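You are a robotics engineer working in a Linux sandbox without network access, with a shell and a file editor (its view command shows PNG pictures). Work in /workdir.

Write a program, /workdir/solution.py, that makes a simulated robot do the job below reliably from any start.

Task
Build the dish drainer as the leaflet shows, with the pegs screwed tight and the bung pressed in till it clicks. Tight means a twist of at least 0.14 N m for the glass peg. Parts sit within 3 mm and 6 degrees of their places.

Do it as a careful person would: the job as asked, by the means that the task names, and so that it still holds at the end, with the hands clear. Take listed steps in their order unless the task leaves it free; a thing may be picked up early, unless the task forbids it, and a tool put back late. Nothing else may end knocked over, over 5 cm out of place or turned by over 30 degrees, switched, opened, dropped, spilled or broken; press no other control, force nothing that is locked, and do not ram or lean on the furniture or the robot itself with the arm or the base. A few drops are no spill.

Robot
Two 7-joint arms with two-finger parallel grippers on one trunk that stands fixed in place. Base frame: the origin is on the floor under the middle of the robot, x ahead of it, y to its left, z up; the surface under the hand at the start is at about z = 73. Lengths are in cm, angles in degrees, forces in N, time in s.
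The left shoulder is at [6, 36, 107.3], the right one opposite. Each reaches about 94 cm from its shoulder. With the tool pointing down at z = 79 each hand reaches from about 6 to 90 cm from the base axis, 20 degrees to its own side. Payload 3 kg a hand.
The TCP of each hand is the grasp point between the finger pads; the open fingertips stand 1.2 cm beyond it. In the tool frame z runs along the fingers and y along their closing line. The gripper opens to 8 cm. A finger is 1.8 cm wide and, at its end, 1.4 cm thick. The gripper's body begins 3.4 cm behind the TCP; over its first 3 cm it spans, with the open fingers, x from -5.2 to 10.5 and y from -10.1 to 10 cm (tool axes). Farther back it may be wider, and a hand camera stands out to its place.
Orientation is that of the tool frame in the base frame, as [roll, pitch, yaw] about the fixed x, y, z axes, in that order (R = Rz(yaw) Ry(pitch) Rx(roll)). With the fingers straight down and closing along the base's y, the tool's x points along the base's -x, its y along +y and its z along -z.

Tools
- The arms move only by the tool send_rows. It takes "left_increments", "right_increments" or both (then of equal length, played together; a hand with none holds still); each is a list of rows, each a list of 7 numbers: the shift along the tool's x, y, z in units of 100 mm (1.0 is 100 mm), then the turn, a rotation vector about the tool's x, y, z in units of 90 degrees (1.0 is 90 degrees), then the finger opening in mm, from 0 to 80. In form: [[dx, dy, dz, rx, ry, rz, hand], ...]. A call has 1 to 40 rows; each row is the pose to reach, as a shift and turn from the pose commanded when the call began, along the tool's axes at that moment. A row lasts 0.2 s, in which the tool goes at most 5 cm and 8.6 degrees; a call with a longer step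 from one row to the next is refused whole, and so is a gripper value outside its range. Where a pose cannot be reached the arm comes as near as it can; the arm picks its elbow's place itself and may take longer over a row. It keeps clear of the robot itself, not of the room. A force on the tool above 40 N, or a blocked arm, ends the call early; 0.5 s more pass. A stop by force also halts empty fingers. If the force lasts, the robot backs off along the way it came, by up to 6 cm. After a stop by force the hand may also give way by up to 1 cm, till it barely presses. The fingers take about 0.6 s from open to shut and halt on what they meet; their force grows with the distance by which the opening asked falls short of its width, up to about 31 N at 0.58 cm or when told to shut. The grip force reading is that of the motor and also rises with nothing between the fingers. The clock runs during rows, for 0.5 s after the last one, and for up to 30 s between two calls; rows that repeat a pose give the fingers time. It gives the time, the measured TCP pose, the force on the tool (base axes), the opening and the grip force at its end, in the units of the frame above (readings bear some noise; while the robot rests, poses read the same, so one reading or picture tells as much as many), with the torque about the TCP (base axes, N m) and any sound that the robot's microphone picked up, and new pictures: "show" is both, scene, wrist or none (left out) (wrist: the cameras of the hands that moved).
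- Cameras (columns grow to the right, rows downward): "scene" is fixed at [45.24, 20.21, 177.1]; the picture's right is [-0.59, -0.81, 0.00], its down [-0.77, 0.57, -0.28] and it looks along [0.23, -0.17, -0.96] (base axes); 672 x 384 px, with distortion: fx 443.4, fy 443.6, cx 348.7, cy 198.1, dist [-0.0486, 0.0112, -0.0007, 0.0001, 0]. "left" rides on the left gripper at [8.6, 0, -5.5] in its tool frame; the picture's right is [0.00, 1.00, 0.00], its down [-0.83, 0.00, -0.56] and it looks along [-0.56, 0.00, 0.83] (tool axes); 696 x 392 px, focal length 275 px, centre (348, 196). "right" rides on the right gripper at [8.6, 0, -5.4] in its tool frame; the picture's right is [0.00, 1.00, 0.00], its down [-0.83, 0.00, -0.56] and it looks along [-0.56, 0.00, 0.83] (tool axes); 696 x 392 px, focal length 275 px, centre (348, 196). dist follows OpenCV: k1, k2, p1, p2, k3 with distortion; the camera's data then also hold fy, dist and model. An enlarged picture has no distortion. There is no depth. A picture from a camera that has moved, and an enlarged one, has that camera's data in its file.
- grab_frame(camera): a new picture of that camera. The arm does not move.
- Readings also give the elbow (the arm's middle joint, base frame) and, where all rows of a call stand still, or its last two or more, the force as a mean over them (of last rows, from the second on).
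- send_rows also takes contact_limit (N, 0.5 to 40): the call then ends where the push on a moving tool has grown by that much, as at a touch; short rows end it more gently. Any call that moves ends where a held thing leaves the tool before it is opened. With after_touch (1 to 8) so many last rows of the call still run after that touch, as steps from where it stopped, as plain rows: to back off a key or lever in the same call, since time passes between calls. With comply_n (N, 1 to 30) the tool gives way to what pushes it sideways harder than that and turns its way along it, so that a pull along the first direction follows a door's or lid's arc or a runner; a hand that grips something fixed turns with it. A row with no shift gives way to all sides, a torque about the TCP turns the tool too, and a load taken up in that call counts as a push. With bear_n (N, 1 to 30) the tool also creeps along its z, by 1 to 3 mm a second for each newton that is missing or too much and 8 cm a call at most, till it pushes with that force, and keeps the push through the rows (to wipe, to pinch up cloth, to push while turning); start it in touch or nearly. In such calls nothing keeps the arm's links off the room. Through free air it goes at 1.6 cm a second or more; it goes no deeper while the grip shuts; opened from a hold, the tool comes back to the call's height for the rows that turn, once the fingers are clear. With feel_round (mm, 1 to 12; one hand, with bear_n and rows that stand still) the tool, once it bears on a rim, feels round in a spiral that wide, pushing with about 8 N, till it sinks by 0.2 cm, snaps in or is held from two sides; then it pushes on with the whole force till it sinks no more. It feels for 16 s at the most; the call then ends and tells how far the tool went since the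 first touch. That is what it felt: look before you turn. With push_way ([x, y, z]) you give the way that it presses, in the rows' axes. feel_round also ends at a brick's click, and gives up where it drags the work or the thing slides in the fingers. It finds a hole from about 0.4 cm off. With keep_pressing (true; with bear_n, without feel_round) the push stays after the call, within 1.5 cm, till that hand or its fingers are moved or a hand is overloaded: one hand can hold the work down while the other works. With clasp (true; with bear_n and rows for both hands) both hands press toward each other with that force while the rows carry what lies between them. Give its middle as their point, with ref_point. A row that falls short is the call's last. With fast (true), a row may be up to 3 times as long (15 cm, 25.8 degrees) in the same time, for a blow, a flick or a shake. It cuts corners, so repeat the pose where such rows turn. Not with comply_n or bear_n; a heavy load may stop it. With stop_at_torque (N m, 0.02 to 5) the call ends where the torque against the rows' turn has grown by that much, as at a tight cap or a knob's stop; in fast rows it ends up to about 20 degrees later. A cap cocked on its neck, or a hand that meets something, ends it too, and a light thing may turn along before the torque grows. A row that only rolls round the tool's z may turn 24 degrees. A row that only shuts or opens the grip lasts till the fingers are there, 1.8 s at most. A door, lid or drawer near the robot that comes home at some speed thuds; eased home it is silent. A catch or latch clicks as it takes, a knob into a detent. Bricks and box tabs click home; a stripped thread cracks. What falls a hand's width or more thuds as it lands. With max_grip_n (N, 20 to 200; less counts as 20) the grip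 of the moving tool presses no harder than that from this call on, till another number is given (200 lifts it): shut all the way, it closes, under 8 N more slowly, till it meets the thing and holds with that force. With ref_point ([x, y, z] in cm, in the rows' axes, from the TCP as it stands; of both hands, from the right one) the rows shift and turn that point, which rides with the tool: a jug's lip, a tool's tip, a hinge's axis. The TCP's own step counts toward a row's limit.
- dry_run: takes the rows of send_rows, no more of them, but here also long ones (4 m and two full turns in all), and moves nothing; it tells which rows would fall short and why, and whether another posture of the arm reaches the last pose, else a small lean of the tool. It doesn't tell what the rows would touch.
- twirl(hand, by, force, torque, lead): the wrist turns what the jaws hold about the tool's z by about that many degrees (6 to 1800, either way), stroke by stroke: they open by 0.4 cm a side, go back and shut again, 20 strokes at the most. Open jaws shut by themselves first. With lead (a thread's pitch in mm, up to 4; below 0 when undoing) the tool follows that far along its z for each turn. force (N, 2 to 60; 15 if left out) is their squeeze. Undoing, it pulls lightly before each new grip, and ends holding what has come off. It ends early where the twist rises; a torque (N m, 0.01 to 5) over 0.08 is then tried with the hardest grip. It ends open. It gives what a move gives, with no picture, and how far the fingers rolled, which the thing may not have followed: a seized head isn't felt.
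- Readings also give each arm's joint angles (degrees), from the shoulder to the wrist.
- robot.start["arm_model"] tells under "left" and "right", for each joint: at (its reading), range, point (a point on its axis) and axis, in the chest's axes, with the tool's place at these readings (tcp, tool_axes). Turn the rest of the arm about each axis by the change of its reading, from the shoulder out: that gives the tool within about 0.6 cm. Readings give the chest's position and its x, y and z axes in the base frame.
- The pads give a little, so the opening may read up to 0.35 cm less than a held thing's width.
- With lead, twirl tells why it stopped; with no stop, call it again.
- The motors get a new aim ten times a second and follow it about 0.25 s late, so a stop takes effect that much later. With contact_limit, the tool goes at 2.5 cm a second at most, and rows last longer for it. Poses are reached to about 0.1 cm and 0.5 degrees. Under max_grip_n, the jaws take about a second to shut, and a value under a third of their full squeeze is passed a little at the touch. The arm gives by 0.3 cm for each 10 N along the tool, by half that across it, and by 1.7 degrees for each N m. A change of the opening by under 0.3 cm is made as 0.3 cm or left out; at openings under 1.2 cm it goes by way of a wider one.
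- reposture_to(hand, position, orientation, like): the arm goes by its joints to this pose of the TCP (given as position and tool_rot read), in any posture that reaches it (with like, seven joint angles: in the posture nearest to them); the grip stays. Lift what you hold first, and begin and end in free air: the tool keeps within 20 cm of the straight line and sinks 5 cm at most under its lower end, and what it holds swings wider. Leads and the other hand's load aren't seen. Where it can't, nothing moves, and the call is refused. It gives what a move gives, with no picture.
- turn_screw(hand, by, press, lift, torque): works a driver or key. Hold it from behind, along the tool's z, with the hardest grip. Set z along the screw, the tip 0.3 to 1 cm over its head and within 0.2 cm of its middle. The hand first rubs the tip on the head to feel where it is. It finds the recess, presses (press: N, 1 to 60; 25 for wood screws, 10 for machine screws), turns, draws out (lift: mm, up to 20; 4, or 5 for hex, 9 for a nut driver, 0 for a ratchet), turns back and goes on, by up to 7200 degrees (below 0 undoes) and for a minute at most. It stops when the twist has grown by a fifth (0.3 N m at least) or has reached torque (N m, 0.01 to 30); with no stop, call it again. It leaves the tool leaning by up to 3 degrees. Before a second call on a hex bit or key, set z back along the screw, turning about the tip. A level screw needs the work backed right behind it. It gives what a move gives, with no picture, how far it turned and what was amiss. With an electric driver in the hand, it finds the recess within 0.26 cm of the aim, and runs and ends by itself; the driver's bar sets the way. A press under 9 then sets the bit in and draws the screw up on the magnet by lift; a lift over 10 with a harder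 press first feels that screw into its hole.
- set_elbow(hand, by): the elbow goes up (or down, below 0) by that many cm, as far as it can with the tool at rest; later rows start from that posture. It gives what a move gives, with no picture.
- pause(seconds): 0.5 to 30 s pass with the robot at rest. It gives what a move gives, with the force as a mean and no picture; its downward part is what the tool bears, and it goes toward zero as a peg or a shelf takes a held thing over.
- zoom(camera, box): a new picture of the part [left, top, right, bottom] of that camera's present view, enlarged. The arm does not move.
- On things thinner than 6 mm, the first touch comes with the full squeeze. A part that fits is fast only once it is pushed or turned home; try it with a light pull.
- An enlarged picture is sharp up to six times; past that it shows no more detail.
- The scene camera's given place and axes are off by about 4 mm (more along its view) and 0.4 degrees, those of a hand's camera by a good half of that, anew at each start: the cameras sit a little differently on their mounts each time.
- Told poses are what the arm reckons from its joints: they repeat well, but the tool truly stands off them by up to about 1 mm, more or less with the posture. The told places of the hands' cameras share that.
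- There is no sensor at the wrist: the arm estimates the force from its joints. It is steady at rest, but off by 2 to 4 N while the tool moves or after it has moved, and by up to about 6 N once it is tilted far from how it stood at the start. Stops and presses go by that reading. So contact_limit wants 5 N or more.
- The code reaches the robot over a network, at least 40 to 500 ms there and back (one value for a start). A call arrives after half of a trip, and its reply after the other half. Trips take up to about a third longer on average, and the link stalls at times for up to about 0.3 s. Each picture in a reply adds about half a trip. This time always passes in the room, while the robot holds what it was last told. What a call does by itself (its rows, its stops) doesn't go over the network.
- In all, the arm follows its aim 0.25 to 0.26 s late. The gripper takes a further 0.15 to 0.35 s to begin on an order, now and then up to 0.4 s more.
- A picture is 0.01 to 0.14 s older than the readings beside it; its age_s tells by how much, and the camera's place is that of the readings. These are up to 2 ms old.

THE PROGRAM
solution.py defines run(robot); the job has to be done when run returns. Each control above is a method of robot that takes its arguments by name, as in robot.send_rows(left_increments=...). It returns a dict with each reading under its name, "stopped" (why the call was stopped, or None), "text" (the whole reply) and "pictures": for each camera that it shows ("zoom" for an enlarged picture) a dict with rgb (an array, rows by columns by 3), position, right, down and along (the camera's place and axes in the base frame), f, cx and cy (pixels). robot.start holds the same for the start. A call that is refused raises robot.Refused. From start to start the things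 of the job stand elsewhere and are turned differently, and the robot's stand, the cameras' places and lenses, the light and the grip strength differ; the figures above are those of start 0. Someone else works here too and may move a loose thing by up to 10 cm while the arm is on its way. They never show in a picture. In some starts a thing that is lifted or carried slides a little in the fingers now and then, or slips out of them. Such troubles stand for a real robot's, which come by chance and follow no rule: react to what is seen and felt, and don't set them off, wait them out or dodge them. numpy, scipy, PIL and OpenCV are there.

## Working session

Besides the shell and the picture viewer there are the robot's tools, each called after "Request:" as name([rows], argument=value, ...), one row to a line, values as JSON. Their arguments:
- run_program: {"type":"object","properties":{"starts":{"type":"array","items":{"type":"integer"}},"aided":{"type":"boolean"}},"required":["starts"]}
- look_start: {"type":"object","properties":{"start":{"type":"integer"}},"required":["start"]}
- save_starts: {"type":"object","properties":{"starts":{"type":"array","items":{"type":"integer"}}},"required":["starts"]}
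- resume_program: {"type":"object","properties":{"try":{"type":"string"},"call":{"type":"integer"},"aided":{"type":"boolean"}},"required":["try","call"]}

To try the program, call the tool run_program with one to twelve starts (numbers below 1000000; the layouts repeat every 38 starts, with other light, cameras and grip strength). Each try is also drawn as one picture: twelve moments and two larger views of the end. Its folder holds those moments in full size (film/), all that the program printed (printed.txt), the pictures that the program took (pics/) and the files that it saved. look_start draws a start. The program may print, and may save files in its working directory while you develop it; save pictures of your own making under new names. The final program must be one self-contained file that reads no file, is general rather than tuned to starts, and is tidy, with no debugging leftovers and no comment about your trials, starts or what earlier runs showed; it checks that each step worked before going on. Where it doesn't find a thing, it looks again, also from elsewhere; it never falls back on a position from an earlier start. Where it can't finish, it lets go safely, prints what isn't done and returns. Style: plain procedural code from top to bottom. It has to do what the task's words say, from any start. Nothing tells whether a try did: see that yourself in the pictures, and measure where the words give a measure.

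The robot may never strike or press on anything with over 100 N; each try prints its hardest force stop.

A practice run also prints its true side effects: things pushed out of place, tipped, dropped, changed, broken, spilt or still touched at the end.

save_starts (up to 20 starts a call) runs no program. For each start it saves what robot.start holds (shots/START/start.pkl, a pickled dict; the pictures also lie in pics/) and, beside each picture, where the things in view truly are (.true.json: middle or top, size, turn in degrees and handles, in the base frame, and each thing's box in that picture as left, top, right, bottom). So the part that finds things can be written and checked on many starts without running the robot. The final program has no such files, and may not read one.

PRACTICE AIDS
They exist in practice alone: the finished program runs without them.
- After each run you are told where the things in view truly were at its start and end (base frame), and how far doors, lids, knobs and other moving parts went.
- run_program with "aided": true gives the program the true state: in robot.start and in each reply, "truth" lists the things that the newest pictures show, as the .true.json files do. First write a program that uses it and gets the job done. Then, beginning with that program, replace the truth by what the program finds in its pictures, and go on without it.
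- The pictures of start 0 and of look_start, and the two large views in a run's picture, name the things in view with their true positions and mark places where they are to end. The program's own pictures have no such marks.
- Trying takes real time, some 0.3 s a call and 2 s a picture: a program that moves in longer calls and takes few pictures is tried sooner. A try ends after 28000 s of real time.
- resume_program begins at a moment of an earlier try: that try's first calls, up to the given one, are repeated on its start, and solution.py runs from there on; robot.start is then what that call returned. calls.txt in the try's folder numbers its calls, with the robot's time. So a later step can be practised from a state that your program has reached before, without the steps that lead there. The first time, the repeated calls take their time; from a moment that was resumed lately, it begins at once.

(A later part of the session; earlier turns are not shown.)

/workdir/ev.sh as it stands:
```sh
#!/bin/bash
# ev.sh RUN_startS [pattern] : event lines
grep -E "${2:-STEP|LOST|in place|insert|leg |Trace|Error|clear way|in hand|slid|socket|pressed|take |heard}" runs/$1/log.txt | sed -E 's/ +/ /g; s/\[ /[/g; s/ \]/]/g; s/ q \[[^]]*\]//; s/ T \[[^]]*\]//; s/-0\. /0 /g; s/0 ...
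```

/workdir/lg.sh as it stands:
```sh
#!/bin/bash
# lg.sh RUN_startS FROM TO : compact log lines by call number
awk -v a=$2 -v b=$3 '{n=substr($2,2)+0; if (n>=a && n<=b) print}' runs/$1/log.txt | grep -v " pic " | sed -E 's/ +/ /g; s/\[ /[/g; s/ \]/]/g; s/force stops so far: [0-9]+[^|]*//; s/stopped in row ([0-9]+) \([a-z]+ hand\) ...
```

```bash
cd /workdir; cat src/70_fit.py src/80_run.py
```

```text
# ---------------------------------------------------------------- fitting

# how deep each part goes into its place, how far short of that it may seem to stay, and the push that ends it
FITS = {"rail": (STUD_TOP - BOSS_TOP, 0.3, 12), "peg": (0.5, 0.3, 0), "hoop": (1.4, 0.35, 10),
        "bung": (0.8, 0.65, 27), "holder": (1.15, 0.45, 0), "divider": (8.6, 0.5, 0)}
THREAD, PITCH, TIGHT = 0.4, 0.1, 0.25  # a peg's travel on its stud; the twist asked, with a margin, in N m


def base_moved(base):
    for part in S["parts"]:
        if part["fitted"]:
            part["pose"] = base @ inv(S["base"]) @ part["pose"]
    S["base"] = base


def seek_base(hand):
    """Looks for the base from above. Returns whether it was found."""
    for yaw, distance in ((0, 36), (40, 42), (-40, 42)):
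        bring_in(hand, viewpoint(hand, S["base"][:3, 3], distance, yaw * side_of(hand), 8))
        base = find_base(snap(hand))
        if base is not None:
            base_moved(base)
            return True
    return False


def follow_base(view, hiding):
    """Corrects the base's pose from a view at close range. Returns whether it was where it was thought to be."""
    base, quality = fit(BASE, S["base"], [view], (0.1, 0.1, 0.02, 0, 0, 0.2), 0.45, None, silhouettes() + hiding)
    note("base q%.2f" % quality, as_six(inv(S["base"]) @ base), as_six(inv(S["board"]) @ base))  # dbg
    if quality > 0.6:
        base_moved(base)
    return quality > 0.6


def socket(kind, view, hiding):
    """The base's pose as told by the edges right at the place for this kind of part, and how well they show."""
    hosts = [part for part in standing() if part["fitted"]
             and part["kind"] == {"peg": "rail", "hoop": "rail", "divider": "holder"}.get(kind)]
    rims = {"bung": [DRAIN_RIM], "holder": [FRAME_RIM]}.get(kind, []) + [
        (carry(inv(S["base"]) @ part["pose"], rim), way, material)
        for part in hosts for rim, way, material in KIT[part["kind"]]["rims"]]
    pivot = S["base"] @ shift(*np.vstack([rim for rim, _, _ in rims] or [UP]).mean(0))
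    base, quality = fit({"pieces": [], "rims": rims}, S["base"], [view], (0.06, 0.06, 0, 0, 0, 0.1), 0.3, pivot,
                        silhouettes(*hosts) + hiding)
    note("socket q%.2f" % quality, as_six(inv(pivot) @ base @ inv(S["base"]) @ pivot))  # dbg
    return base if quality > 0.5 else S["base"], quality


def sight(hand, goal, height):
    """Hovers over the goal and looks at the held part and the base. Returns the tool pose that fits the part."""
    for sought in (False, True):
        part = S["held"][hand]
        travel(hand, raised(S["base"] @ goal, height) @ inv(part["in_hand"]))
        if not holding(hand):
            return None
        view = snap(hand)
        check_grip(hand, view)
        hiding = pieces_of(dict(part, pose=view["tool"] @ part["in_hand"]))
        there = follow_base(view, hiding)
        base, quality = socket(part["kind"], view, hiding)
        if there or sought or quality > 0.8:
            return base @ goal @ inv(part["in_hand"])
        if not seek_base(hand) or not holding(hand):
            break
    return None


def line_up(hand, T):
    """Brings the held part, with the tool at T, as near to its place as the arm allows."""
    part = S["held"].get(hand)
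    corners = carry(part["in_hand"], corners_of(part["kind"])) if part else np.zeros((1, 3))
    for _ in range(3):
        move(hand, T, step=1.0)
        if np.linalg.norm((carry(T, corners) - carry(tool(hand), corners))[:, :2], axis=1).max() < 0.08:
            break


def wiggle(hand, T, phase):
    """Bears lightly on the held part and stirs it about the place of T, so that it finds its way in."""
    here = shift(*(T - tool(hand))[:2, 3] / 2, 0) @ tool(hand)
    poses = []
    for k in range(1, 25):
        radius, a = 0.28 * np.sin(np.pi * k / 24), k + phase
        poses.append(shift(radius * np.cos(a), radius * np.sin(a), 0) @ here @ turn("z", 2.5 * radius * np.sin(1.7 * a)))
    send(hand, poses, bear_n=6, push_way=[float(x) for x in -tool(hand)[2, :3]])
    ease(hand)


def lower(hand, level):
    """Goes down a little past this level, or till the held part meets something."""
    way = tool(hand)[2, 3] - level + 0.4
    move(hand, raised(tool(hand), -way), step=0.15 if way < 5 else 0.25, contact_limit=7)


def corner_first(hand, T):
    """Dips a corner of the holder into the frame, slides it into the frame's corner, and lets the rest follow."""
    corner = shift(*carry(T @ S["held"][hand]["in_hand"], (0, 0, 0))) @ S["base"] @ shift(-4.2, 2.8, 0)
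    corner[:3, 3] -= S["base"][:3, 3]
    tilt = nudge([0, 0, 0, -4, -3, 0])

    def held(inward, height, lean):
        return corner @ shift(inward, -inward, height) @ lean @ inv(corner) @ T

    depth = FITS["holder"][0]
    line_up(hand, held(0.35, depth + 0.3, tilt))
    lower(hand, held(0, depth - 0.35, tilt)[2, 3])
    height = tool(hand)[2, 3] - held(0, 0, tilt)[2, 3]
    note("insert corner dipped %.2f" % (depth - height))  # dbg
    move(hand, held(-0.25, height + 0.03, tilt), step=0.15, contact_limit=10)
    lower(hand, held(0, 0.4, tilt)[2, 3])
    height = tool(hand)[2, 3] - held(0, 0, tilt)[2, 3]
    note("insert corner dipped %.2f" % (depth - height))  # dbg
    move(hand, held(-0.1, height + 0.1, UPRIGHT), step=0.2, contact_limit=10)


def insert(hand, goal):
    """Lowers the held part into its place, stirring it where it catches. Returns whether it went in."""
    kind = S["held"][hand]["kind"]
    depth, slack, force = FITS[kind]
    clicks = S["clicks"]
    for _ in range(3):
        T = sight(hand, goal, depth + 1.5)
        if T is None:
            return False

        def short():
            return tool(hand)[2, 3] - T[2, 3]

        if kind == "holder":
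            corner_first(hand, T)
        else:
            line_up(hand, raised(T, depth + 0.3))
        for phase in range(4):
            if phase:
                wiggle(hand, T, 2 * phase)
                note("insert wiggled", "short %.2f" % short())  # dbg
            if short() > (slack if phase else 0) and (phase == 0 or kind in ("rail", "divider")):
                lower(hand, T[2, 3])
            note("insert", kind, "short %.2f" % short(), "of", depth)  # dbg
            if force and (short() < slack or kind == "bung"):
                push(hand, force, max(short(), 0))
                note("insert pushed", "short %.2f" % short(), S["clicks"])  # dbg
            if not holding(hand):
                return False
            if short() < slack or S["clicks"] > clicks or (kind == "bung" and phase == 2):
                return True
        move(hand, raised(T, depth + 1.5), step=0.8)
        if not holding(hand):
            return False
    return False


def press_home(hand, part):
    """Presses on the bung with the closed fingertips. Returns whether it clicked or went all the way down."""
    clicks, top = S["clicks"], carry(part["pose"], (0, 0, 2.2 + 1.15))
    tools = np.array([facing(top, yaw, lean) for yaw in range(-180, 180, 10) for lean in (0, -8, 8)])
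    free = room(hand, tools, hand_points(0), surroundings(part))
    T = tools[np.argmin(strain(hand, tools) + 10 * np.maximum(0.7 - free, 0) + 100 * (1 + tools[:, 2, 2]))]
    travel(hand, raised(T, 2.5), 0.0)
    for force in (31, 36):
        if S["clicks"] == clicks:
            line_up(hand, raised(T, 1.1))
            push(hand, force, 1.1)
    short = tool(hand)[2, 3] - T[2, 3]
    note("pressed home", "short %.2f" % short, S["clicks"] - clicks)  # dbg
    back_off(hand)
    return S["clicks"] > clicks or abs(short) < 0.18


def screw(hand):
    """Turns the peg between the fingers till it is tight. Returns whether the twist rose to what was asked."""
    for _ in range(4):
        S["reply"] = S["robot"].twirl(hand=hand, by=1800, force=15, torque=TIGHT, lead=10 * PITCH)
        told(hand, 0, "twirl", tool(hand))  # dbg
        why = S["reply"]["stopped"] or ""
        slip = re.search(r"at about ([\d.]+) N m", why)
        if "torque asked" in why or (slip and float(slip[1]) > 0.7 * TIGHT):
            return True
    return False


def as_seen(part, views, proud=0.0):
    """The pose of a part in its place as the views show it, sunk or leaning, and how well it shows."""
    kind, place = part["kind"], raised(part["pose"], proud)
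    sunk = [carry(place, np.minimum(corners, (99, 99, FITS[kind][0]))) for corners, _ in KIT[kind]["pieces"]
            if kind in ("hoop", "divider") and corners[:, 2].min() < FITS[kind][0]]
    spread = (0.03, 0.03, 0.2, 1.5, 0.2, 0.3) if kind == "hoop" else (0.03, 0.03, 0.2, 0.5, 0.5, 0.5)
    pose, quality = fit(KIT[kind], place, views, spread, 0.8, place, in_front(views[0], part) + sunk)
    note("in place", kind, "q%.2f" % quality, as_six(inv(place) @ pose))  # dbg
    return pose, quality


def in_place(part, hand, proud=0.0):
    """Looks whether the part sits in its place: at once, and in doubt again from several sides."""
    def sits(views):
        pose, quality = as_seen(part, views, proud)
        off = as_six(inv(part["pose"]) @ pose)
        return quality > 0.5 and np.hypot(*off[:2]) < 0.4 and off[2] < proud + 0.3 and np.linalg.norm(off[3:]) < 6

    view = snap(hand)
    follow_base(view, [])
    if sits([view]):
        return True
    seek_base(hand)
    return sum(sits([view]) for view in look_around(centre_of(part), 24, 9, hand)) > 1


def install(kind, goal):
    """Fetches a part of this kind and fits it at the goal, a pose in the base's frame. Returns whether it sits."""
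    parts = [part for part in S["parts"] if part["kind"] == kind and not part["fitted"]]
    for _ in range(5):
        got = fetch(parts, S["base"] @ goal)
        if got is None:
            return False
        hand, turned = got[0], inv(S["base"]) @ got[1]
        part, clicks = S["held"][hand], S["clicks"]
        if insert(hand, turned):
            tight = kind == "peg" and screw(hand)
            let_go(hand)
            part["pose"], part["fitted"] = S["base"] @ raised(turned, -THREAD * (kind == "peg")), True
            if tight or S["clicks"] > clicks:
                in_place(part, hand)  # dbg
                return True
            if kind == "bung":
                if in_place(part, hand, 0.55) and press_home(hand, part):
                    return True
            elif in_place(part, hand):
                return kind != "peg"
            part["pose"], part["fitted"] = None, False
        elif holding(hand):
            set_down(hand, part["home"])
        parts = [part]
    return False


def straighten(hoop, pose):
    """Sets the fingers astride a leaning hoop and slowly pushes its top till it stands upright in its holes."""
    costs, tools = access("hoop", hoop["pose"], surroundings(hoop))
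    h, g = np.unravel_index(np.argmin(costs + grips_of("hoop")[2]), costs.shape)
    hand, upright = HANDS[h], raised(tools[h, g], 0.2)
    aside = (pose @ inv(hoop["pose"]) @ upright - upright)[:3, 3] * (1, 1, 0)
    leaning = shift(*aside) @ upright
    bring_in(hand, raised(leaning, 4), 1.25)
    line_up(hand, raised(leaning, 1.6))
    if move(hand, leaning, step=0.3, contact_limit=6) or tool(hand)[2, 3] < leaning[2, 3] + 0.3:
        move(hand, shift(*-0.2 * unit(aside)) @ upright, step=0.1)
        move(hand, upright, step=0.1)
    back_off(hand)


def hoops_upright():
    """Looks along the fitted hoops and straightens those that lean. Returns whether all stand upright."""
    hoops = [part for part in S["parts"] if part["kind"] == "hoop" and part["fitted"]]
    for attempt in range(5):
        target = np.mean([centre_of(hoop) for hoop in hoops], 0)
        views = [viewpoint(hand, target, 26, heading(S["base"][:3, 0]), 8) for hand in HANDS]
        h = np.argmin([strain(hand, T) + 2 * (hand == "right") for hand, T in zip(HANDS, views)])
        bring_in(HANDS[h], views[h], 8.0)
        view = snap(HANDS[h])
        follow_base(view, [])
        seen = [(hoop, *as_seen(hoop, [view])) for hoop in hoops]
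        leaning = [(hoop, pose) for hoop, pose, quality in seen if quality > 0.5 and angle(pose[:3, 2], UP) > 1.9]
        if not leaning or attempt == 4:
            return not leaning
        for hoop, pose in leaning:
            straighten(hoop, pose)


def draw_nearer():
    """Pulls the base a little toward the robot if a stud lies too far off for an upright hand."""
    def out_of_reach(by):
        tops = [carry(S["base"], (STUD_X - by, y, RAIL_TOP + 7.7)) for y in STUD_Y]
        return any(min(strain(hand, facing(top)) for hand in HANDS) > 1.2 for top in tops)

    by = next((by for by in np.arange(0, 4.6, 0.3) if not out_of_reach(by)), 4.6)
    if by:
        behind_rim = S["base"] @ facing((-7.4, 0, TRAY_FLOOR + 1.5))
        hand = min(HANDS, key=lambda h: strain(h, behind_rim))
        bring_in(hand, raised(behind_rim, 4), 5.0)
        move(hand, behind_rim, step=0.5, contact_limit=7)
        move(hand, tool(hand) @ shift(by + 0.7, 0, 0), step=0.4, contact_limit=20)
        move(hand, tool(hand) @ shift(-0.5, 0, 0))
        back_off(hand)
        base_moved(S["base"] @ shift(-by, 0, 0))
        seek_base(hand)


def get_ready():
    """Finds the base, learns how the cameras sit and notes where the parts lie. Returns whether that went well."""
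    S["board"] = S["base"] = shift(70, 0, 74)
    S["parts"] = [{"kind": kind, "pose": None, "seen": None, "fitted": False, "inspected": False}
                  for kind in KIT for _ in range(KIT[kind]["count"])]
    move("left", facing((53, 43, 103)))
    move("right", facing((54, -5, 110)))
    base = find_base(snap("right"))
    if base is not None:
        S["base"] = base
    elif not seek_base("right"):
        return False
    S["board"], S["mapped"], bases = S["base"], True, []
    for hand in ("right", "left"):
        base, quality = learn_camera(hand)
        if quality < 0.9 and seek_base(hand):
            base, quality = learn_camera(hand)
        if quality < 0.6:
            return False
        bases.append(as_six(base) * (1, 1, 1, 0, 0, 1))
        S["board"] = S["base"] = nudge(np.mean(bases, 0))
        survey(hand, (1, 28 * side_of(hand), 0))
    return True


def steps():
    """The leaflet's steps: each part's kind and its pose in the base's frame as it is put in."""
    middle = np.mean(STUD_Y)
    return ([("rail", shift(x, middle, BOSS_TOP) @ turn("z", 90)) for x in (STUD_X, -STUD_X)]
            + [("peg", shift(x, y, RAIL_TOP + THREAD)) for x in (STUD_X, -STUD_X) for y in STUD_Y]
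            + [("hoop", shift(0, middle + y, RAIL_TOP - FITS["hoop"][0])) for y in HOOP_HOLES]
            + [("bung", shift(*DRAIN[:2], DRAIN[2] - FITS["bung"][0])), ("holder", shift(*FRAME, TRAY_FLOOR)),
               ("divider", shift(*FRAME, TRAY_FLOOR + 0.4) @ turn("z", 90))])


def build(to_do):
    """Works the steps off the list. Returns what stopped it, or None."""
    if not get_ready():
        return "the base was not found"
    checkpoint("ready")  # dbg
    draw_nearer()
    while to_do:
        kind, goal = to_do[0]
        if not install(kind, goal):
            return f"the next {kind} could not be found or fitted"
        to_do.pop(0)
        if kind == "hoop":
            hoops_upright()
        note("STEP", 13 - len(to_do), kind); checkpoint("s%d" % (13 - len(to_do)))  # dbg
    return None if hoops_upright() else "a hoop still leans"


def clear_hands():
    for hand in HANDS:
        if holding(hand):
            set_down(hand, S["held"][hand]["home"])
        park(hand)


def run(robot):
    wake(robot)
    to_do = steps()
    try:
        trouble = build(to_do)
    except robot.Refused as refusal:
        trouble = f"a move was refused: {refusal}"
    if trouble:
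        print(f"Not finished: {trouble}. Still to fit: {', '.join(kind for kind, _ in to_do) or 'nothing'}.")
    else:
        print("The dish drainer is built.")
    clear_hands()
```

```bash
cd /workdir; ./lg.sh 016_start3 94 104 400; echo ------; ./ev.sh 016_start19 | tail -12; tail -20 runs/016_start19/log.txt | cut -c1-250
```

```text
191.7 #94 in hand peg q0.79 [0.02 0 0.09 -0.12 0.01 0]
191.7 #94 base q1.00 [0.04 -0.11 0.02 0 0 -0.09] [0.25 0.29 0.04 0 0 -0.21]
191.7 #94 socket q0.88 [0 0 0 0 0 -0.14]
193.3 #95 r 2 [72.23 2. 86.32] y30 t0 e [0.03 -0.02 -0.01] [0.1 0 0.3] F [1. -1.3 0.9] w 1.77 
195.6 #96 r 8 [72.26 2.02 85.41] y30 t0 e [0.03 0.02 0.28] [0 -0.1 -0.4] F [0.9 -3.1 4.7] w 1.77 contact=7 
195.6 #96 insert peg short -0.12 of 0.5
257.4 #97 r 0 [72.27 1.98 85.22] y-81 t0 e [0 0 0] [0 0 0] F [1.9 -2. 1.] w 2.89 twirl fingers rolled: 1010.0 | strokes: 7
307.5 #98 r 0 [72.32 1.93 84.9] y-21 t1 e [0 0 0] [0 0 0] F [0.5 0.4 -0.1] w 0.0 twirl fingers rolled: 492.0 | strokes: 4 | stopped: the grip shut on nothing
309.7 #99 r 0 [72.32 1.93 84.9] y-21 t1 e [0 0 0] [0 0 0] F [0.4 0.5 -0.1] w 0.0 twirl fingers rolled: 0.0 | strokes: 0 | stopped: the jaws are shut, and hold nothing
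311.9 #100 r 0 [72.32 1.93 84.9] y-21 t1 e [0 0 0] [0 0 0] F [0.5 0.4 0] w 0.0 twirl fingers rolled: 0.0 | strokes: 0 | stopped: the jaws are shut, and hold nothing
313.2 #101 r 1 [72.33 1.92 84.9] y-21 t1 e [0.01 -0.01 0] [0 0 0] F [0.4 0.5 0] w 3.2 
314.8 #102 r 5 [72.29 1.92 92.84] y-21 t1 e [-0.06 -0.04 -0.06] [0 0 -0] F [1.2 -0.5 1.1] w 3.2 
314.8 #103 base q0.01 [0.02 0.05 0 0 0 0] [0.27 0.34 0.04 0 0 -0.21]
314.8 #103 in place peg q0.05 [0.01 -0.01 0.46 0.28 0.47 -0]
316.9 #104 r 5 [51.72 8.82 96.38] y-0 t8 e [-0.02 0.05 0.04] [0.2 -0.1 -0.2] F [1.9 -0.5 0.7] w 3.2 fast=True 
------
#305 socket q0.47 [-0.02 0.03 0 0 0 -0]
#309 insert hoop short 0.41 of 1.4
#311 insert wiggled short 0.20
#311 insert hoop short 0.20 of 1.4
#312 insert pushed short 0.20 0
#316 in place hoop q0.91 [0 -0.01 -0.18 0.01 0.03 0.21]
#318 in place hoop q0.98 [0 -0.01 0.04 0.12 0 -0.09]
#318 in place hoop q0.98 [0 0 0.02 0.15 -0.03 -0.14]
#318 in place hoop q0.98 [0 0 0.01 0.17 -0.02 0.01]
#318 in place hoop q1.00 [0 0 0.03 0.14 0 0.03]
#318 in place hoop q0.95 [0 0 -0.01 -0.21 0.02 -0.08]
#318 STEP 10 hoop
1045.1 #316 in place hoop q0.91 [ 0.   -0.01 -0.18  0.01  0.03  0.21]
1047.6 #317    l 3 [63.73  7.14 95.45] y0 t8 e [ 0.06 -0.04  0.07] [-0.2  0.3  0.1] F [ 1.2 -1.6  0.4] T [0.08 0.06 0.01] w 7.96 q [ 26  21   1 110  -5  42  31  23  28 134] fast=True 
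1047.6 #318 pic left d0318 f275 w 7.96
1047.6 #318 base q1.00 [-0.07  0.04  0.01 -0.   -0.    0.1 ] [-4.62  0.17  0.02  0.   -0.    0.09]
1047.6 #318 in place hoop q0.98 [-0.   -0.01  0.04  0.12 -0.   -0.09]
1047.6 #318 in place hoop q0.98 [ 0.   -0.    0.02  0.15 -0.03 -0.14]
1047.6 #318 in place hoop q0.98 [-0.   -0.    0.01  0.17 -0.02  0.01]
1047.6 #318 in place hoop q1.00 [ 0.   -0.    0.03  0.14  0.    0.03]
1047.6 #318 in place hoop q0.95 [ 0.    0.   -0.01 -0.21  0.02 -0.08]
1047.6 #318 STEP 10 hoop
1047.6 #318 CHECKPOINT s10 call 318
1051.2 #319    l 7 [ 52.94  46.57 103.08] y-0 t0 e [-0.06  0.07  0.09] [ 0.2 -0.1 -0.1] F [ 0.6 -2.9  0.3] T [ 0.31 -0.02 -0.12] w 7.96 q [  3  -9 -16 135  -3  54 -10   9  38 140] fast=True 
1053.7 #320    r 7 [ 86.53 -27.82  89.22] y-55 t15 e [ 0.03 -0.05 -0.02] [-0.2 -0.  -0.1] F [-0.2 -1.1 -1.3] T [ 0.14  0.21 -0.03] w 7.98 q [ 14  59 -10  55  -6  59  67  37 -30 116] fast=True 
1053.7 #321 pic right d0321 f875 w 7.98
1056.1 #322    r 6 [ 86.98 -37.17  84.73] y0 t15 e [-0.    0.01  0.06] [0.3 0.  0.3] F [-0.3  1.2 -2.2] T [-0.1   0.26 -0.1 ] w 7.98 q [ -6  57   7  68  -7  40   2  37 -38 118] fast=True 
1056.1 #323 pic right d0323 f900 w 7.98
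1058.2 #324    r 4 [ 87.81 -40.25  84.57] y30 t15 e [-0.03 -0.02 -0.1 ] [-0.1  0.3 -0.2] F [ 0.   0.8 -0.1] T [-0.1   0.26  0.01] w 7.98 q [-14  63  17  59  -8  48 -33  37 -41 115] fast=True 
1058.2 #325 pic right d0325 f700 w 7.98
1058.2 #325 find bung 2.07 [ 93.19 -37.04  74.19] [ 0.3  -0.95 -0.  ] yaw -162.7
1068.6 #326    r 7 [ 52.96 -39.51 102.88] y-0 t1 e [-0.04 -0.01 -0.11] [-0.1 -0.5 -0. ] F [ 0.5  0.7 -1.5] T [-0.08  0.34 -0.03] w 7.98 q [-20 -11  15 137   4  53  -7   8 -35 140] fast=True 
```

```bash
cd /workdir; cat src/10_head.py src/15_parts.py src/30_motion.py src/35_room.py
```

```text
"""Builds the dish drainer: rails, pegs, hoops, bung, cutlery holder, divider.

Lengths are in cm, angles in degrees, poses are 4 x 4 matrices in the robot's base frame.
"""
import itertools
import re

import cv2
import numpy as np
from scipy.spatial.transform import Rotation

HANDS = ("left", "right")
UP = np.array([0.0, 0.0, 1.0])
S = {}  # the robot, its last readings and what is known of the things on the table


# ---------------------------------------------------------------- poses

def turn(axis, degrees):
    T = np.eye(4)
    axis = np.eye(3)["xyz".index(axis)] if isinstance(axis, str) else axis
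    T[:3, :3] = Rotation.from_rotvec(np.radians(degrees) * axis).as_matrix()
    return T


def shift(x, y, z):
    T = np.eye(4)
    T[:3, 3] = x, y, z
    return T


def inv(T):
    out = np.eye(4)
    out[:3, :3] = T[:3, :3].T
    out[:3, 3] = -T[:3, :3].T @ T[:3, 3]
    return out


def carry(T, points):
    return np.asarray(points, float) @ T[:3, :3].T + T[:3, 3]


def nudge(x):
    """The pose of a shift x[:3] and a rotation vector x[3:]."""
    T = shift(*x[:3])
    T[:3, :3] = Rotation.from_rotvec(np.radians(x[3:6])).as_matrix()
    return T


def as_six(T):
    return np.r_[T[:3, 3], Rotation.from_matrix(T[:3, :3]).as_rotvec(degrees=True)]


def unit(v):
    return v / (np.linalg.norm(v, axis=-1, keepdims=True) + 1e-12)


def angle(a, b):
    return np.degrees(np.arccos(np.clip(unit(a) @ unit(b), -1, 1)))


def heading(v):
    return np.degrees(np.arctan2(v[1], v[0]))


def wrap(degrees):
    return (degrees + 180) % 360 - 180


DOWN = turn("y", 180)  # the tool pointing down, its camera on the robot's side


# ---------------------------------------------------------------- shapes, as convex sets of corners

def block(xs, ys, zs):
    return np.array(list(itertools.product(xs, ys, zs)), float)


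def circle(radius, z, n=32):
    a = np.linspace(0, 2 * np.pi, n, endpoint=False)
    return np.c_[radius * np.cos(a), radius * np.sin(a), np.full(n, z)]


def lathe(*profile):
    return np.vstack([circle(radius, z) for radius, z in profile])


def rounded(half_x, half_y, radius, z):
    a = np.radians(np.add.outer([0, 90, 180, 270], np.linspace(0, 90, 6)))
    x = np.array([[1], [-1], [-1], [1]]) * (half_x - radius) + radius * np.cos(a)
    y = np.array([[1], [1], [-1], [-1]]) * (half_y - radius) + radius * np.sin(a)
    return np.c_[x.ravel(), y.ravel(), np.full(x.size, z)]




# ---------------------------------------------------------------- the kit
# A part's frame has z up as it is fitted, and its origin in the middle of its underside. The base's frame
# has x toward the leaflet and y toward the hoops; its origin lies on the parts board. The board's frame is
# where the base stood at first.

BOARD_THICKNESS, TRAY_FLOOR = 1.0, 0.6
STUD_X, STUD_Y, STUD_TOP, BOSS_TOP = 5.5, (-6.8, 13.8), 4.5, 1.6
RAIL_TOP = BOSS_TOP + 2.0
HOOP_HOLES = (-6.4, -3.2, 0.0, 3.2, 6.4)
DRAIN = (-5.8, -12.2, 1.57)
FRAME = (2.82, -11.98)
BOARD = block((-14, 16), (-38, 38), (-BOARD_THICKNESS, 0))
TABLE = block((-43, 38), (-60, 60), (-BOARD_THICKNESS,))
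WALL_Y = -63.0

DRAIN_RIM = (circle(0.72, DRAIN[2]) + (DRAIN[0], DRAIN[1], 0), UP, "hole")
FRAME_RIM = (rounded(4.33, 2.92, 0.01, 1.75) + (*FRAME, 0), UP, "hole")
BASE = {"pieces": [(np.vstack([rounded(9.5, 16.0, 1.38, z) for z in (0.53, 1.73)]), "white")], "rims": [DRAIN_RIM]}


def walls(x, y, half_x, half_y, thickness, top):
    xs, ys = x + np.array([-half_x, half_x]), y + np.array([-half_y, half_y])
    return ([block((a, a - np.sign(a - x) * thickness), ys, (0, top)) for a in xs]
            + [block(xs, (b, b - np.sign(b - y) * thickness), (0, top)) for b in ys])


TRAY = block((-9.5, 9.5), (-16, 16), (0, TRAY_FLOOR))
ON_BASE = (
    walls(0, 0, 9.5, 16.0, 0.5, 1.75) + walls(*FRAME, 4.65, 3.25, 0.3, 1.75)
    + [lathe((1.3, 0), (1.3, DRAIN[2])) + (DRAIN[0], DRAIN[1], 0)]
    + [lathe((radius, 0), (radius, top)) + (x, y, 0) for x in (STUD_X, -STUD_X) for y in STUD_Y
       for radius, top in ((0.9, BOSS_TOP), (0.3, STUD_TOP))])
STANDS = {"hoop": [block((x - 1.0, x + 1.0), (19.5, 36.5), (0, 2.0)) for x in (2.5, 13.5)],
          "divider": [block((-8.3, -6.3), (19.8, 25.8), (0, 2.6))],
          "bung": [lathe((1.3, 0), (1.3, 0.9)) + (12.8, -33.5, 0)]}
ON_BOARD = (
    sum(STANDS.values(), [])
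    # the pins on which the pegs stand
    + [lathe((0.2, 0), (0.2, 0.6)) + (-10.5 + 5.8 * k, -33.5, 0) for k in range(4)]
    # the leaflet, which leans back, and the wall
    + [block((x, 40), (-22, 22), (0, 1.55 * (x - 17.5))) for x in np.arange(18.3, 36)]
    + [block((-70, 60), (WALL_Y - 20, WALL_Y + 1), (0, 45))])


def hoop_pieces(half=5.5, height=8.23, bend=2.0, rod=0.285):
    path = [(half, 0.0, 0.0)] + [(half - bend + bend * np.cos(a), height - bend + bend * np.sin(a), a)
                                 for a in np.radians(np.linspace(0, 90, 5))]
    path += [(-x, z, np.pi - a) for x, z, a in path[::-1]]
    ring = circle(rod, 0, 12)
    rings = [np.c_[x + ring[:, 0] * np.cos(a), ring[:, 1], z + ring[:, 0] * np.sin(a)] for x, z, a in path]
    return [(np.vstack(rings[i:i + 2]), "dark") for i in range(len(rings) - 1)]


def rail_holes():
    top = [(circle(0.32, 2.0) + (x, 0, 0), UP, "hole") for x in HOOP_HOLES + (-10.3, 10.3)]
    return top + [(circle(0.32, 0.0) + (x, 0, 0), -UP, "hole") for x in (-10.3, 10.3)]


# rests: the turns from upright in which the part stays put; twins: how many turns about z look alike
UPRIGHT, FLIPPED = np.eye(4), turn("x", 180)
KIT = {
    "rail": {"count": 2, "twins": 2, "rests": [UPRIGHT, turn("x", 90), FLIPPED, turn("y", -90)], "rims": rail_holes(),
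             "pieces": [(block((-11.5, 11.5), (-1.1, 1.1), (0, 2.0)), "wood")]},
    "peg": {"count": 4, "twins": 24, "rests": [UPRIGHT, turn("y", 90)],
            "rims": [(circle(0.8, 8.6), UP, "crease")],
            "pieces": [(lathe((0.8, 0), (0.9, 0.9), (0.9, 7.2)), "wood"),
                       (lathe((0.92, 7.2), (0.92, 8.3), (0.8, 8.6)), "mint")]},
    "hoop": {"count": 5, "twins": 2, "rests": [UPRIGHT, turn("x", 90)], "pieces": hoop_pieces()},
    "bung": {"count": 1, "twins": 24, "rests": [UPRIGHT, turn("y", 90), FLIPPED],
             "rims": [(circle(1.04, 2.2), UP, "crease"), (circle(0.58, 0), -UP, "crease")],
             "pieces": [(lathe((0.58, 0), (0.69, 0.12), (0.69, 0.8)), "orange"),
                        (lathe((1.2, 0.8), (1.2, 2.0), (1.04, 2.2)), "orange")]},
    "holder": {"count": 1, "twins": 2, "rests": [UPRIGHT, turn("x", 90), turn("y", 90), FLIPPED],
               "rims": [(rounded(3.93, 2.54, 0.38, 9.0), UP, "hole")],
               "pieces": [(np.vstack([rounded(4.17, 2.8, 0.66, z) for z in (0, 9.0)]), "green")]},
    "divider": {"count": 1, "twins": 2, "rests": [UPRIGHT, turn("x", 90)],
                "pieces": [(block((-2.45, 2.45), (-0.2, 0.2), (0, 10.4)), "pale")]},
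}

# Where a part may be gripped: the point between the pads, the closing line, the part's width there, the fingers'
# opening, their widest slant from the part's z, how many places on the pad may serve, and the grip's cost.
HOLDS = {
    "rail": ([((s, 0, 1.2), "y", 2.2, 3.6, 38, 2, (s / 3.5) ** 2) for s in np.arange(-9, 9.1, 1.5)]
             + [((s, 0, 1.0), closing, width, width + 1.4, 180, 3, 6 + s / 2)
                for s in (0, 10) for closing, width in (("y", 2.2), ("z", 2.0))]),
    "peg": [((0, 0, 7.2), "y", 1.8, 3.2, 90, 3, 0), ((0, 0, 4.3), "y", 1.8, 3.2, 90, 3, 4)],
    "hoop": ([((s, 0, 8.23), "y", 0.57, 2.0, 38, 1, s ** 2 / 2) for s in (-2, -1, 0, 1, 2)]
             + [((s, 0, 5.2), "x", 0.57, 2.0, 90, 9, 5) for s in (-5.5, 5.5)]),
    "bung": [((0, 0, 1.4), "y", 2.4, 3.6, 180, 7, 0), ((0, 0, 1.4), "y", 2.4, 3.0, 135, 9, 4),
             ((0, 0, 1.1), "z", 2.2, 3.4, 0, 3, 1)],
    "holder": ([((s, 0, 8.1), "y", 5.6, 7.2, 90, 2, abs(s) / 2) for s in (-3, -1.5, 0, 1.5, 3)]
               + [((s, 0, 0.9), "y", 5.6, 7.2, 180, 1, 3) for s in (-3, 0, 3)]
               + [((s, y, 8.1), "x", 0.3, 2.0, 53, 1, 4) for s in (-4.06, 4.06) for y in (-1.0, 1.0)]),
    "divider": ([((0, 0, 9.9), "x", 4.9, 6.3, 90, 9, 0)]
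                + [((s, 0, 9.8), "y", 0.4, 2.0, 53, 2, 4 + abs(s) / 2) for s in (-1.5, 0, 1.5)]),
}


def corners_of(kind):
    return np.vstack([corners for corners, _ in KIT[kind]["pieces"]])


def middle_of(kind):
    return (corners_of(kind).min(0) + corners_of(kind).max(0)) / 2


def pieces_of(part):
    return [carry(part["pose"], corners) for corners, _ in KIT[part["kind"]]["pieces"]]


def centre_of(part):
    return carry(part["pose"], middle_of(part["kind"]))


def resting(kind, rest, x, y, level):
    """The pose of a part that lies turned by `rest` on that level, with its middle over (x, y)."""
    T = rest @ shift(*-middle_of(kind))
    return shift(x, y, level - carry(T, corners_of(kind))[:, 2].min()) @ T


# ---------------------------------------------------------------- moving

UPPER_ARM, FOREARM = 32.66, 39.28
PARK = np.array([53, 43, 29])  # where a hand waits: ahead of the robot, aside of the board's middle, above it


def side_of(hand):
    return 1 if hand == "left" else -1


def other(hand):
    return HANDS[hand == "left"]


def reading(hand, name):
    return np.array(S["reply"][hand + "_" + name])


def tool(hand):
    T = shift(*reading(hand, "position"))
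    T[:3, :3] = Rotation.from_euler("xyz", reading(hand, "tool_rot"), degrees=True).as_matrix()
    return T


def facing(position, yaw=0, lean=0):
    """A tool pose; with lean above 0 the fingers point away from the camera's side."""
    return shift(*position) @ turn("z", yaw) @ turn("y", -lean) @ DOWN


def raised(T, by):
    return shift(0, 0, by) @ T


def posture(hand, T):
    """The arm, elbow up, at tool poses T: the wrist from the shoulder, the forearm's direction, the wrist's
    bend, and its roll from the middle of its range."""
    z = T[..., :3, 2]
    flange = T[..., :3, 3] - 20.7 * z - S["shoulder"][hand]
    forearm = flange
    for _ in range(3):
        outward = unit(forearm - z * np.sum(forearm * z, -1, keepdims=True))
        wrist = flange - 8.8 * outward
        span = np.linalg.norm(wrist, axis=-1)
        dip = np.arccos(np.clip((span ** 2 + FOREARM ** 2 - UPPER_ARM ** 2) / (2 * span * FOREARM), -1, 1))
        slope = (np.arcsin(wrist[..., 2] / span) - dip - np.radians(12.1))[..., None]
        forearm = unit(wrist * (1, 1, 0)) * np.cos(slope) + UP * np.sin(slope)
    bend = np.degrees(np.arccos(np.clip(np.sum(forearm * z, -1), -1, 1)))
    bend *= np.sign(np.sum(outward * np.cross(np.cross(forearm, UP), z), -1))
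    roll = np.degrees(np.arctan2(-np.sum(outward * T[..., :3, 1], -1), -np.sum(outward * T[..., :3, 0], -1)))
    return wrist, forearm, bend, wrap(roll + 45 * side_of(hand))


def strain(hand, T):
    """What it costs the arm to hold the tool at T; infinite where it can't."""
    wrist, _, bend, roll = posture(hand, T)
    span = np.linalg.norm(wrist, axis=-1)
    sideways = np.sum(T[..., :3, 2] * np.cross(UP, unit(wrist * (1, 1, 0))), -1)
    # the elbow swings out to the side from which the tool leans
    along = (span ** 2 + UPPER_ARM ** 2 - FOREARM ** 2) / (2 * span)
    swing = np.sqrt(np.maximum(UPPER_ARM ** 2 - along ** 2, 0)) * sideways
    elbow_y = S["shoulder"][hand][1] + (along * wrist[..., 1] - swing * wrist[..., 0]) / span
    cost = (np.maximum(span - 68, 0) ** 2 / 3 + np.maximum(30 - bend, 0) / 8 + np.abs(swing) / 10
            + np.abs(roll - 45 * side_of(hand)) / 200 + np.maximum(np.abs(roll) - 125, 0) / 15)
    fine = (span < 71.2) & (span > 28) & (bend > 12) & (np.abs(roll) < 148)
    fine &= elbow_y > S["board"][1, 3] + WALL_Y + 15
    for back in (0, 20.7):  # it keeps off the other hand's waiting place
        fine &= side_of(hand) * (T[..., 1, 3] - back * T[..., 1, 2] - S["board"][1, 3]) > 22 - PARK[1]
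    return np.where(fine, cost, np.inf)


def lean_and_yaw(hand, T):
    """Splits a tool pose into its lean, as a rotation vector, and its yaw within the wrist's range."""
    lean = unit(np.cross(-UP, T[:3, 2])) * angle(-UP, T[:3, 2])
    yaw = heading((inv(nudge(np.r_[0, 0, 0, lean])) @ T @ DOWN)[:3, 0])
    about = heading(T[:3, 3] - S["shoulder"][hand]) + posture(hand, T)[3] - 45 * side_of(hand)
    return np.r_[T[:3, 3], lean, about + wrap(yaw - about)]


def line(hand, start, end, step=4.0, swing=7.0):
    """Evenly spaced tool poses after `start`, up to `end`."""
    a, b = lean_and_yaw(hand, start), lean_and_yaw(hand, end)
    d = b - a
    n = int(max(np.linalg.norm(d[:3]) / step, (np.linalg.norm(d[3:6]) + abs(d[6])) / swing)) + 1
    return [nudge(x[:6]) @ turn("z", x[6]) @ DOWN for x in a + np.arange(1, n + 1)[:, None] * d / n]


def send(hand, poses, opening=None, **options):
    """Plays tool poses as rows. Returns whether the call ran to its end."""
    if opening is not None:
        S["opening"][hand] = opening
    start = tool(hand)
    while poses:
        rows = [as_six(inv(start) @ T) for T in poses[:40]]
        rows = list(itertools.takewhile(lambda x: np.linalg.norm(x[3:]) < 160, rows))
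        increments = [list(x / (10, 10, 10, 90, 90, 90)) + [10 * S["opening"][hand]] for x in rows]
        S["reply"] = S["robot"].send_rows(**{hand + "_increments": increments}, **options)
        S["clicks"] += "heard: snap" in S["reply"]["text"]
        start, poses = poses[len(rows) - 1], poses[len(rows):]
        told(hand, len(rows), options, start)  # dbg
        if S["reply"]["stopped"]:
            return False
    return True


def move(hand, T, opening=None, step=4.0, **options):
    return send(hand, line(hand, tool(hand), T, step), opening, **options)


def grip(hand, opening):
    send(hand, [tool(hand)], opening)
    return float(reading(hand, "width"))


def ease(hand):
    """Takes the weight off what the hand presses on."""
    if not S["reply"]["stopped"]:
        move(hand, raised(tool(hand), 0.04 * max(reading(hand, "contact_force")[2] - 2, 0)))


def push(hand, force, depth):
    """Goes straight down, by about that depth at the most, till it meets that force."""
    move(hand, raised(tool(hand), -depth - 0.05 * force - 0.2), step=0.12, contact_limit=force)
    ease(hand)


def tuck(hand):
    """Raises an elbow that has wandered out to one side."""
    left = np.cross(UP, unit(posture(hand, tool(hand))[0] * (1, 1, 0)))
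    if abs((reading(hand, "elbow") - S["shoulder"][hand]) @ left) > 4:
        S["reply"] = S["robot"].set_elbow(hand=hand, by=20)
        told(hand, 0, "set_elbow", tool(hand))  # dbg


# ---------------------------------------------------------------- keeping clear of things

CELL, MAP_CORNER = 0.2, np.float32([10, -90])
HAND_BOXES = [  # body, clamp, camera (two), its stalk, flange; in the tool's frame
    ((-3.1, 3.1), (-10.1, 10.1), (-9.9, -3.4)), ((-5.3, -3.1), (-2.6, 2.6), (-9.9, -4.6)),
    ((7.0, 9.7), (-2.0, 2.0), (-8.5, -5.0)), ((9.7, 10.6), (-2.0, 2.0), (-8.5, -5.7)),
    ((3.1, 7.0), (-1.0, 1.0), (-9.0, -6.0)), ((-5.3, 5.3), (-5.3, 5.3), (-20.0, -10.0))]


def skin(box, gap):
    """Points on the faces of a box, but for its rear one."""
    points = block(*[np.linspace(a, b, int(abs(b - a) / gap) + 2) for a, b in box])
    return points[np.any(points == points.max(0), axis=1) | np.any((points == points.min(0))[:, :2], axis=1)]


HAND_SKIN = np.vstack([skin(box, 0.9) for box in HAND_BOXES[:-1]] + [skin(HAND_BOXES[-1], 1.8)])
JOINT_SKIN = lathe((0, -7), (2, -6.7), (4, -5.7), (5.5, -4.3), (7, 0))[::2]


def hand_points(opening):
    roots = [skin(((-1, 1), (side * (opening / 2 + a), side * (opening / 2 + b)), z), 0.7) for side in (-1, 1)
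             for a, b, z in ((0.8, 2.2, (-2.0, -0.6)), (1.2, 3.0, (-3.4, -2.0)))]
    ends = [skin(((-0.9, 0.9), (side * opening / 2, side * (opening / 2 + 1.4)), (-0.6, 1.2)), 0.7) for side in (-1, 1)]
    return np.vstack([HAND_SKIN] + roots + ends)


def filling(kind):
    """Points all through a part, its corners among them."""
    chance = np.random.default_rng(0)
    points = [corners_of(kind)]
    for corners, _ in KIT[kind]["pieces"]:
        a, b = corners[chance.integers(len(corners), size=(2, 600 // len(KIT[kind]["pieces"])))]
        points.append(a + chance.random((len(a), 1)) * (b - a))
    return np.vstack(points)


def relief(pieces, grow=0):
    """A map of heights: the table, the board and the base's floor, and these convex pieces."""
    heights = np.full((600, 900), S["board"][2, 3] - BOARD_THICKNESS, np.float32)
    pieces = [carry(S["board"], BOARD), carry(S["base"], TRAY)] + pieces
    for piece in sorted(pieces, key=lambda corners: corners[:, 2].max()):
        cells = ((piece[:, :2] - MAP_CORNER) / CELL)[:, ::-1].astype(np.float32)
        cv2.fillConvexPoly(heights, np.round(cv2.convexHull(cells)).astype(np.int32), float(piece[:, 2].max()))
    return cv2.dilate(heights, np.ones((2 * grow + 1,) * 2, np.uint8))


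def standing(*without):
    """The parts whose places are known, but for these and those in a hand."""
    return [part for part in S["parts"] if part["pose"] is not None
            and not any(part is gone for gone in without + tuple(S["held"].values()))]


def silhouettes(*without):
    return [piece for part in standing(*without) for piece in pieces_of(part)]


def surroundings(*without, grow=1):
    fixed = [carry(S["base"], piece) for piece in ON_BASE] + [carry(S["board"], piece) for piece in ON_BOARD]
    return relief(fixed + silhouettes(*without), grow)


def level_at(heights, points):
    cells = (np.float32(points[..., :2]) - MAP_CORNER) / np.float32(CELL) + np.float32(0.5)
    return np.take(heights, cells[..., 0].astype(np.int32) * heights.shape[1] + cells[..., 1].astype(np.int32),
                   mode="clip")


def headroom(heights, points):
    return np.min(points[..., 2] - level_at(heights, points), -1)


def room(hand, T, points, heights):
    """For each tool pose of T, how far the wrist and these points of the tool's frame are above things."""
    wrist, forearm = posture(hand, T)[:2]
    arm = np.concatenate([(S["shoulder"][hand] + wrist - back * forearm)[:, None] + JOINT_SKIN for back in (0, 12)], 1)
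    points = np.float32(np.c_[points, np.ones(len(points))].T)
    free = [headroom(heights, (np.float32(T[k:k + 50, :3]) @ points).transpose(0, 2, 1)) for k in range(0, len(T), 50)]
    return np.minimum(headroom(heights, arm), np.concatenate(free))


def travel(hand, target, opening=None, margin=1.5):
    """Goes to the target: up, across and down where something stands in the way."""
    tuck(hand)
    start, part = tool(hand), S["held"].get(hand)
    points = hand_points(max(S["opening"][hand], opening or 0))
    if part:
        points = np.vstack([points, carry(part["in_hand"], filling(part["kind"]))])
    way = np.array([start] + line(hand, start, target, 1.0, 4.0))
    short = margin - room(hand, way, points, surroundings(grow=4))
    stops = [target]
    if short.max() > 0:
        level = min(np.max((way[:, 2, 3] + short)[short > 0]), S["board"][2, 3] + 32)
        stops = [raised(T, max(level - T[2, 3], 0)) for T in (start, target)] + stops
    poses = []
    for a, b in zip([start] + stops, stops):
        if not np.allclose(a, b):
            poses += line(hand, a, b, *((4.5, 8.0) if part else (7.0, 16.0)))
            poses.append(b)
    return send(hand, poses, opening, **({} if part else {"fast": True}))


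def park(hand):
    place = PARK * (1, side_of(hand), 1) + S["board"][:3, 3] * (0, 1, 1)
    if np.linalg.norm(tool(hand)[:3, 3] - place) > 3:
        travel(hand, facing(place))


def bring_in(hand, target, opening=None):
    """Travels with one hand, once the other is out of the way."""
    park(other(hand))
    return travel(hand, target, opening)
```

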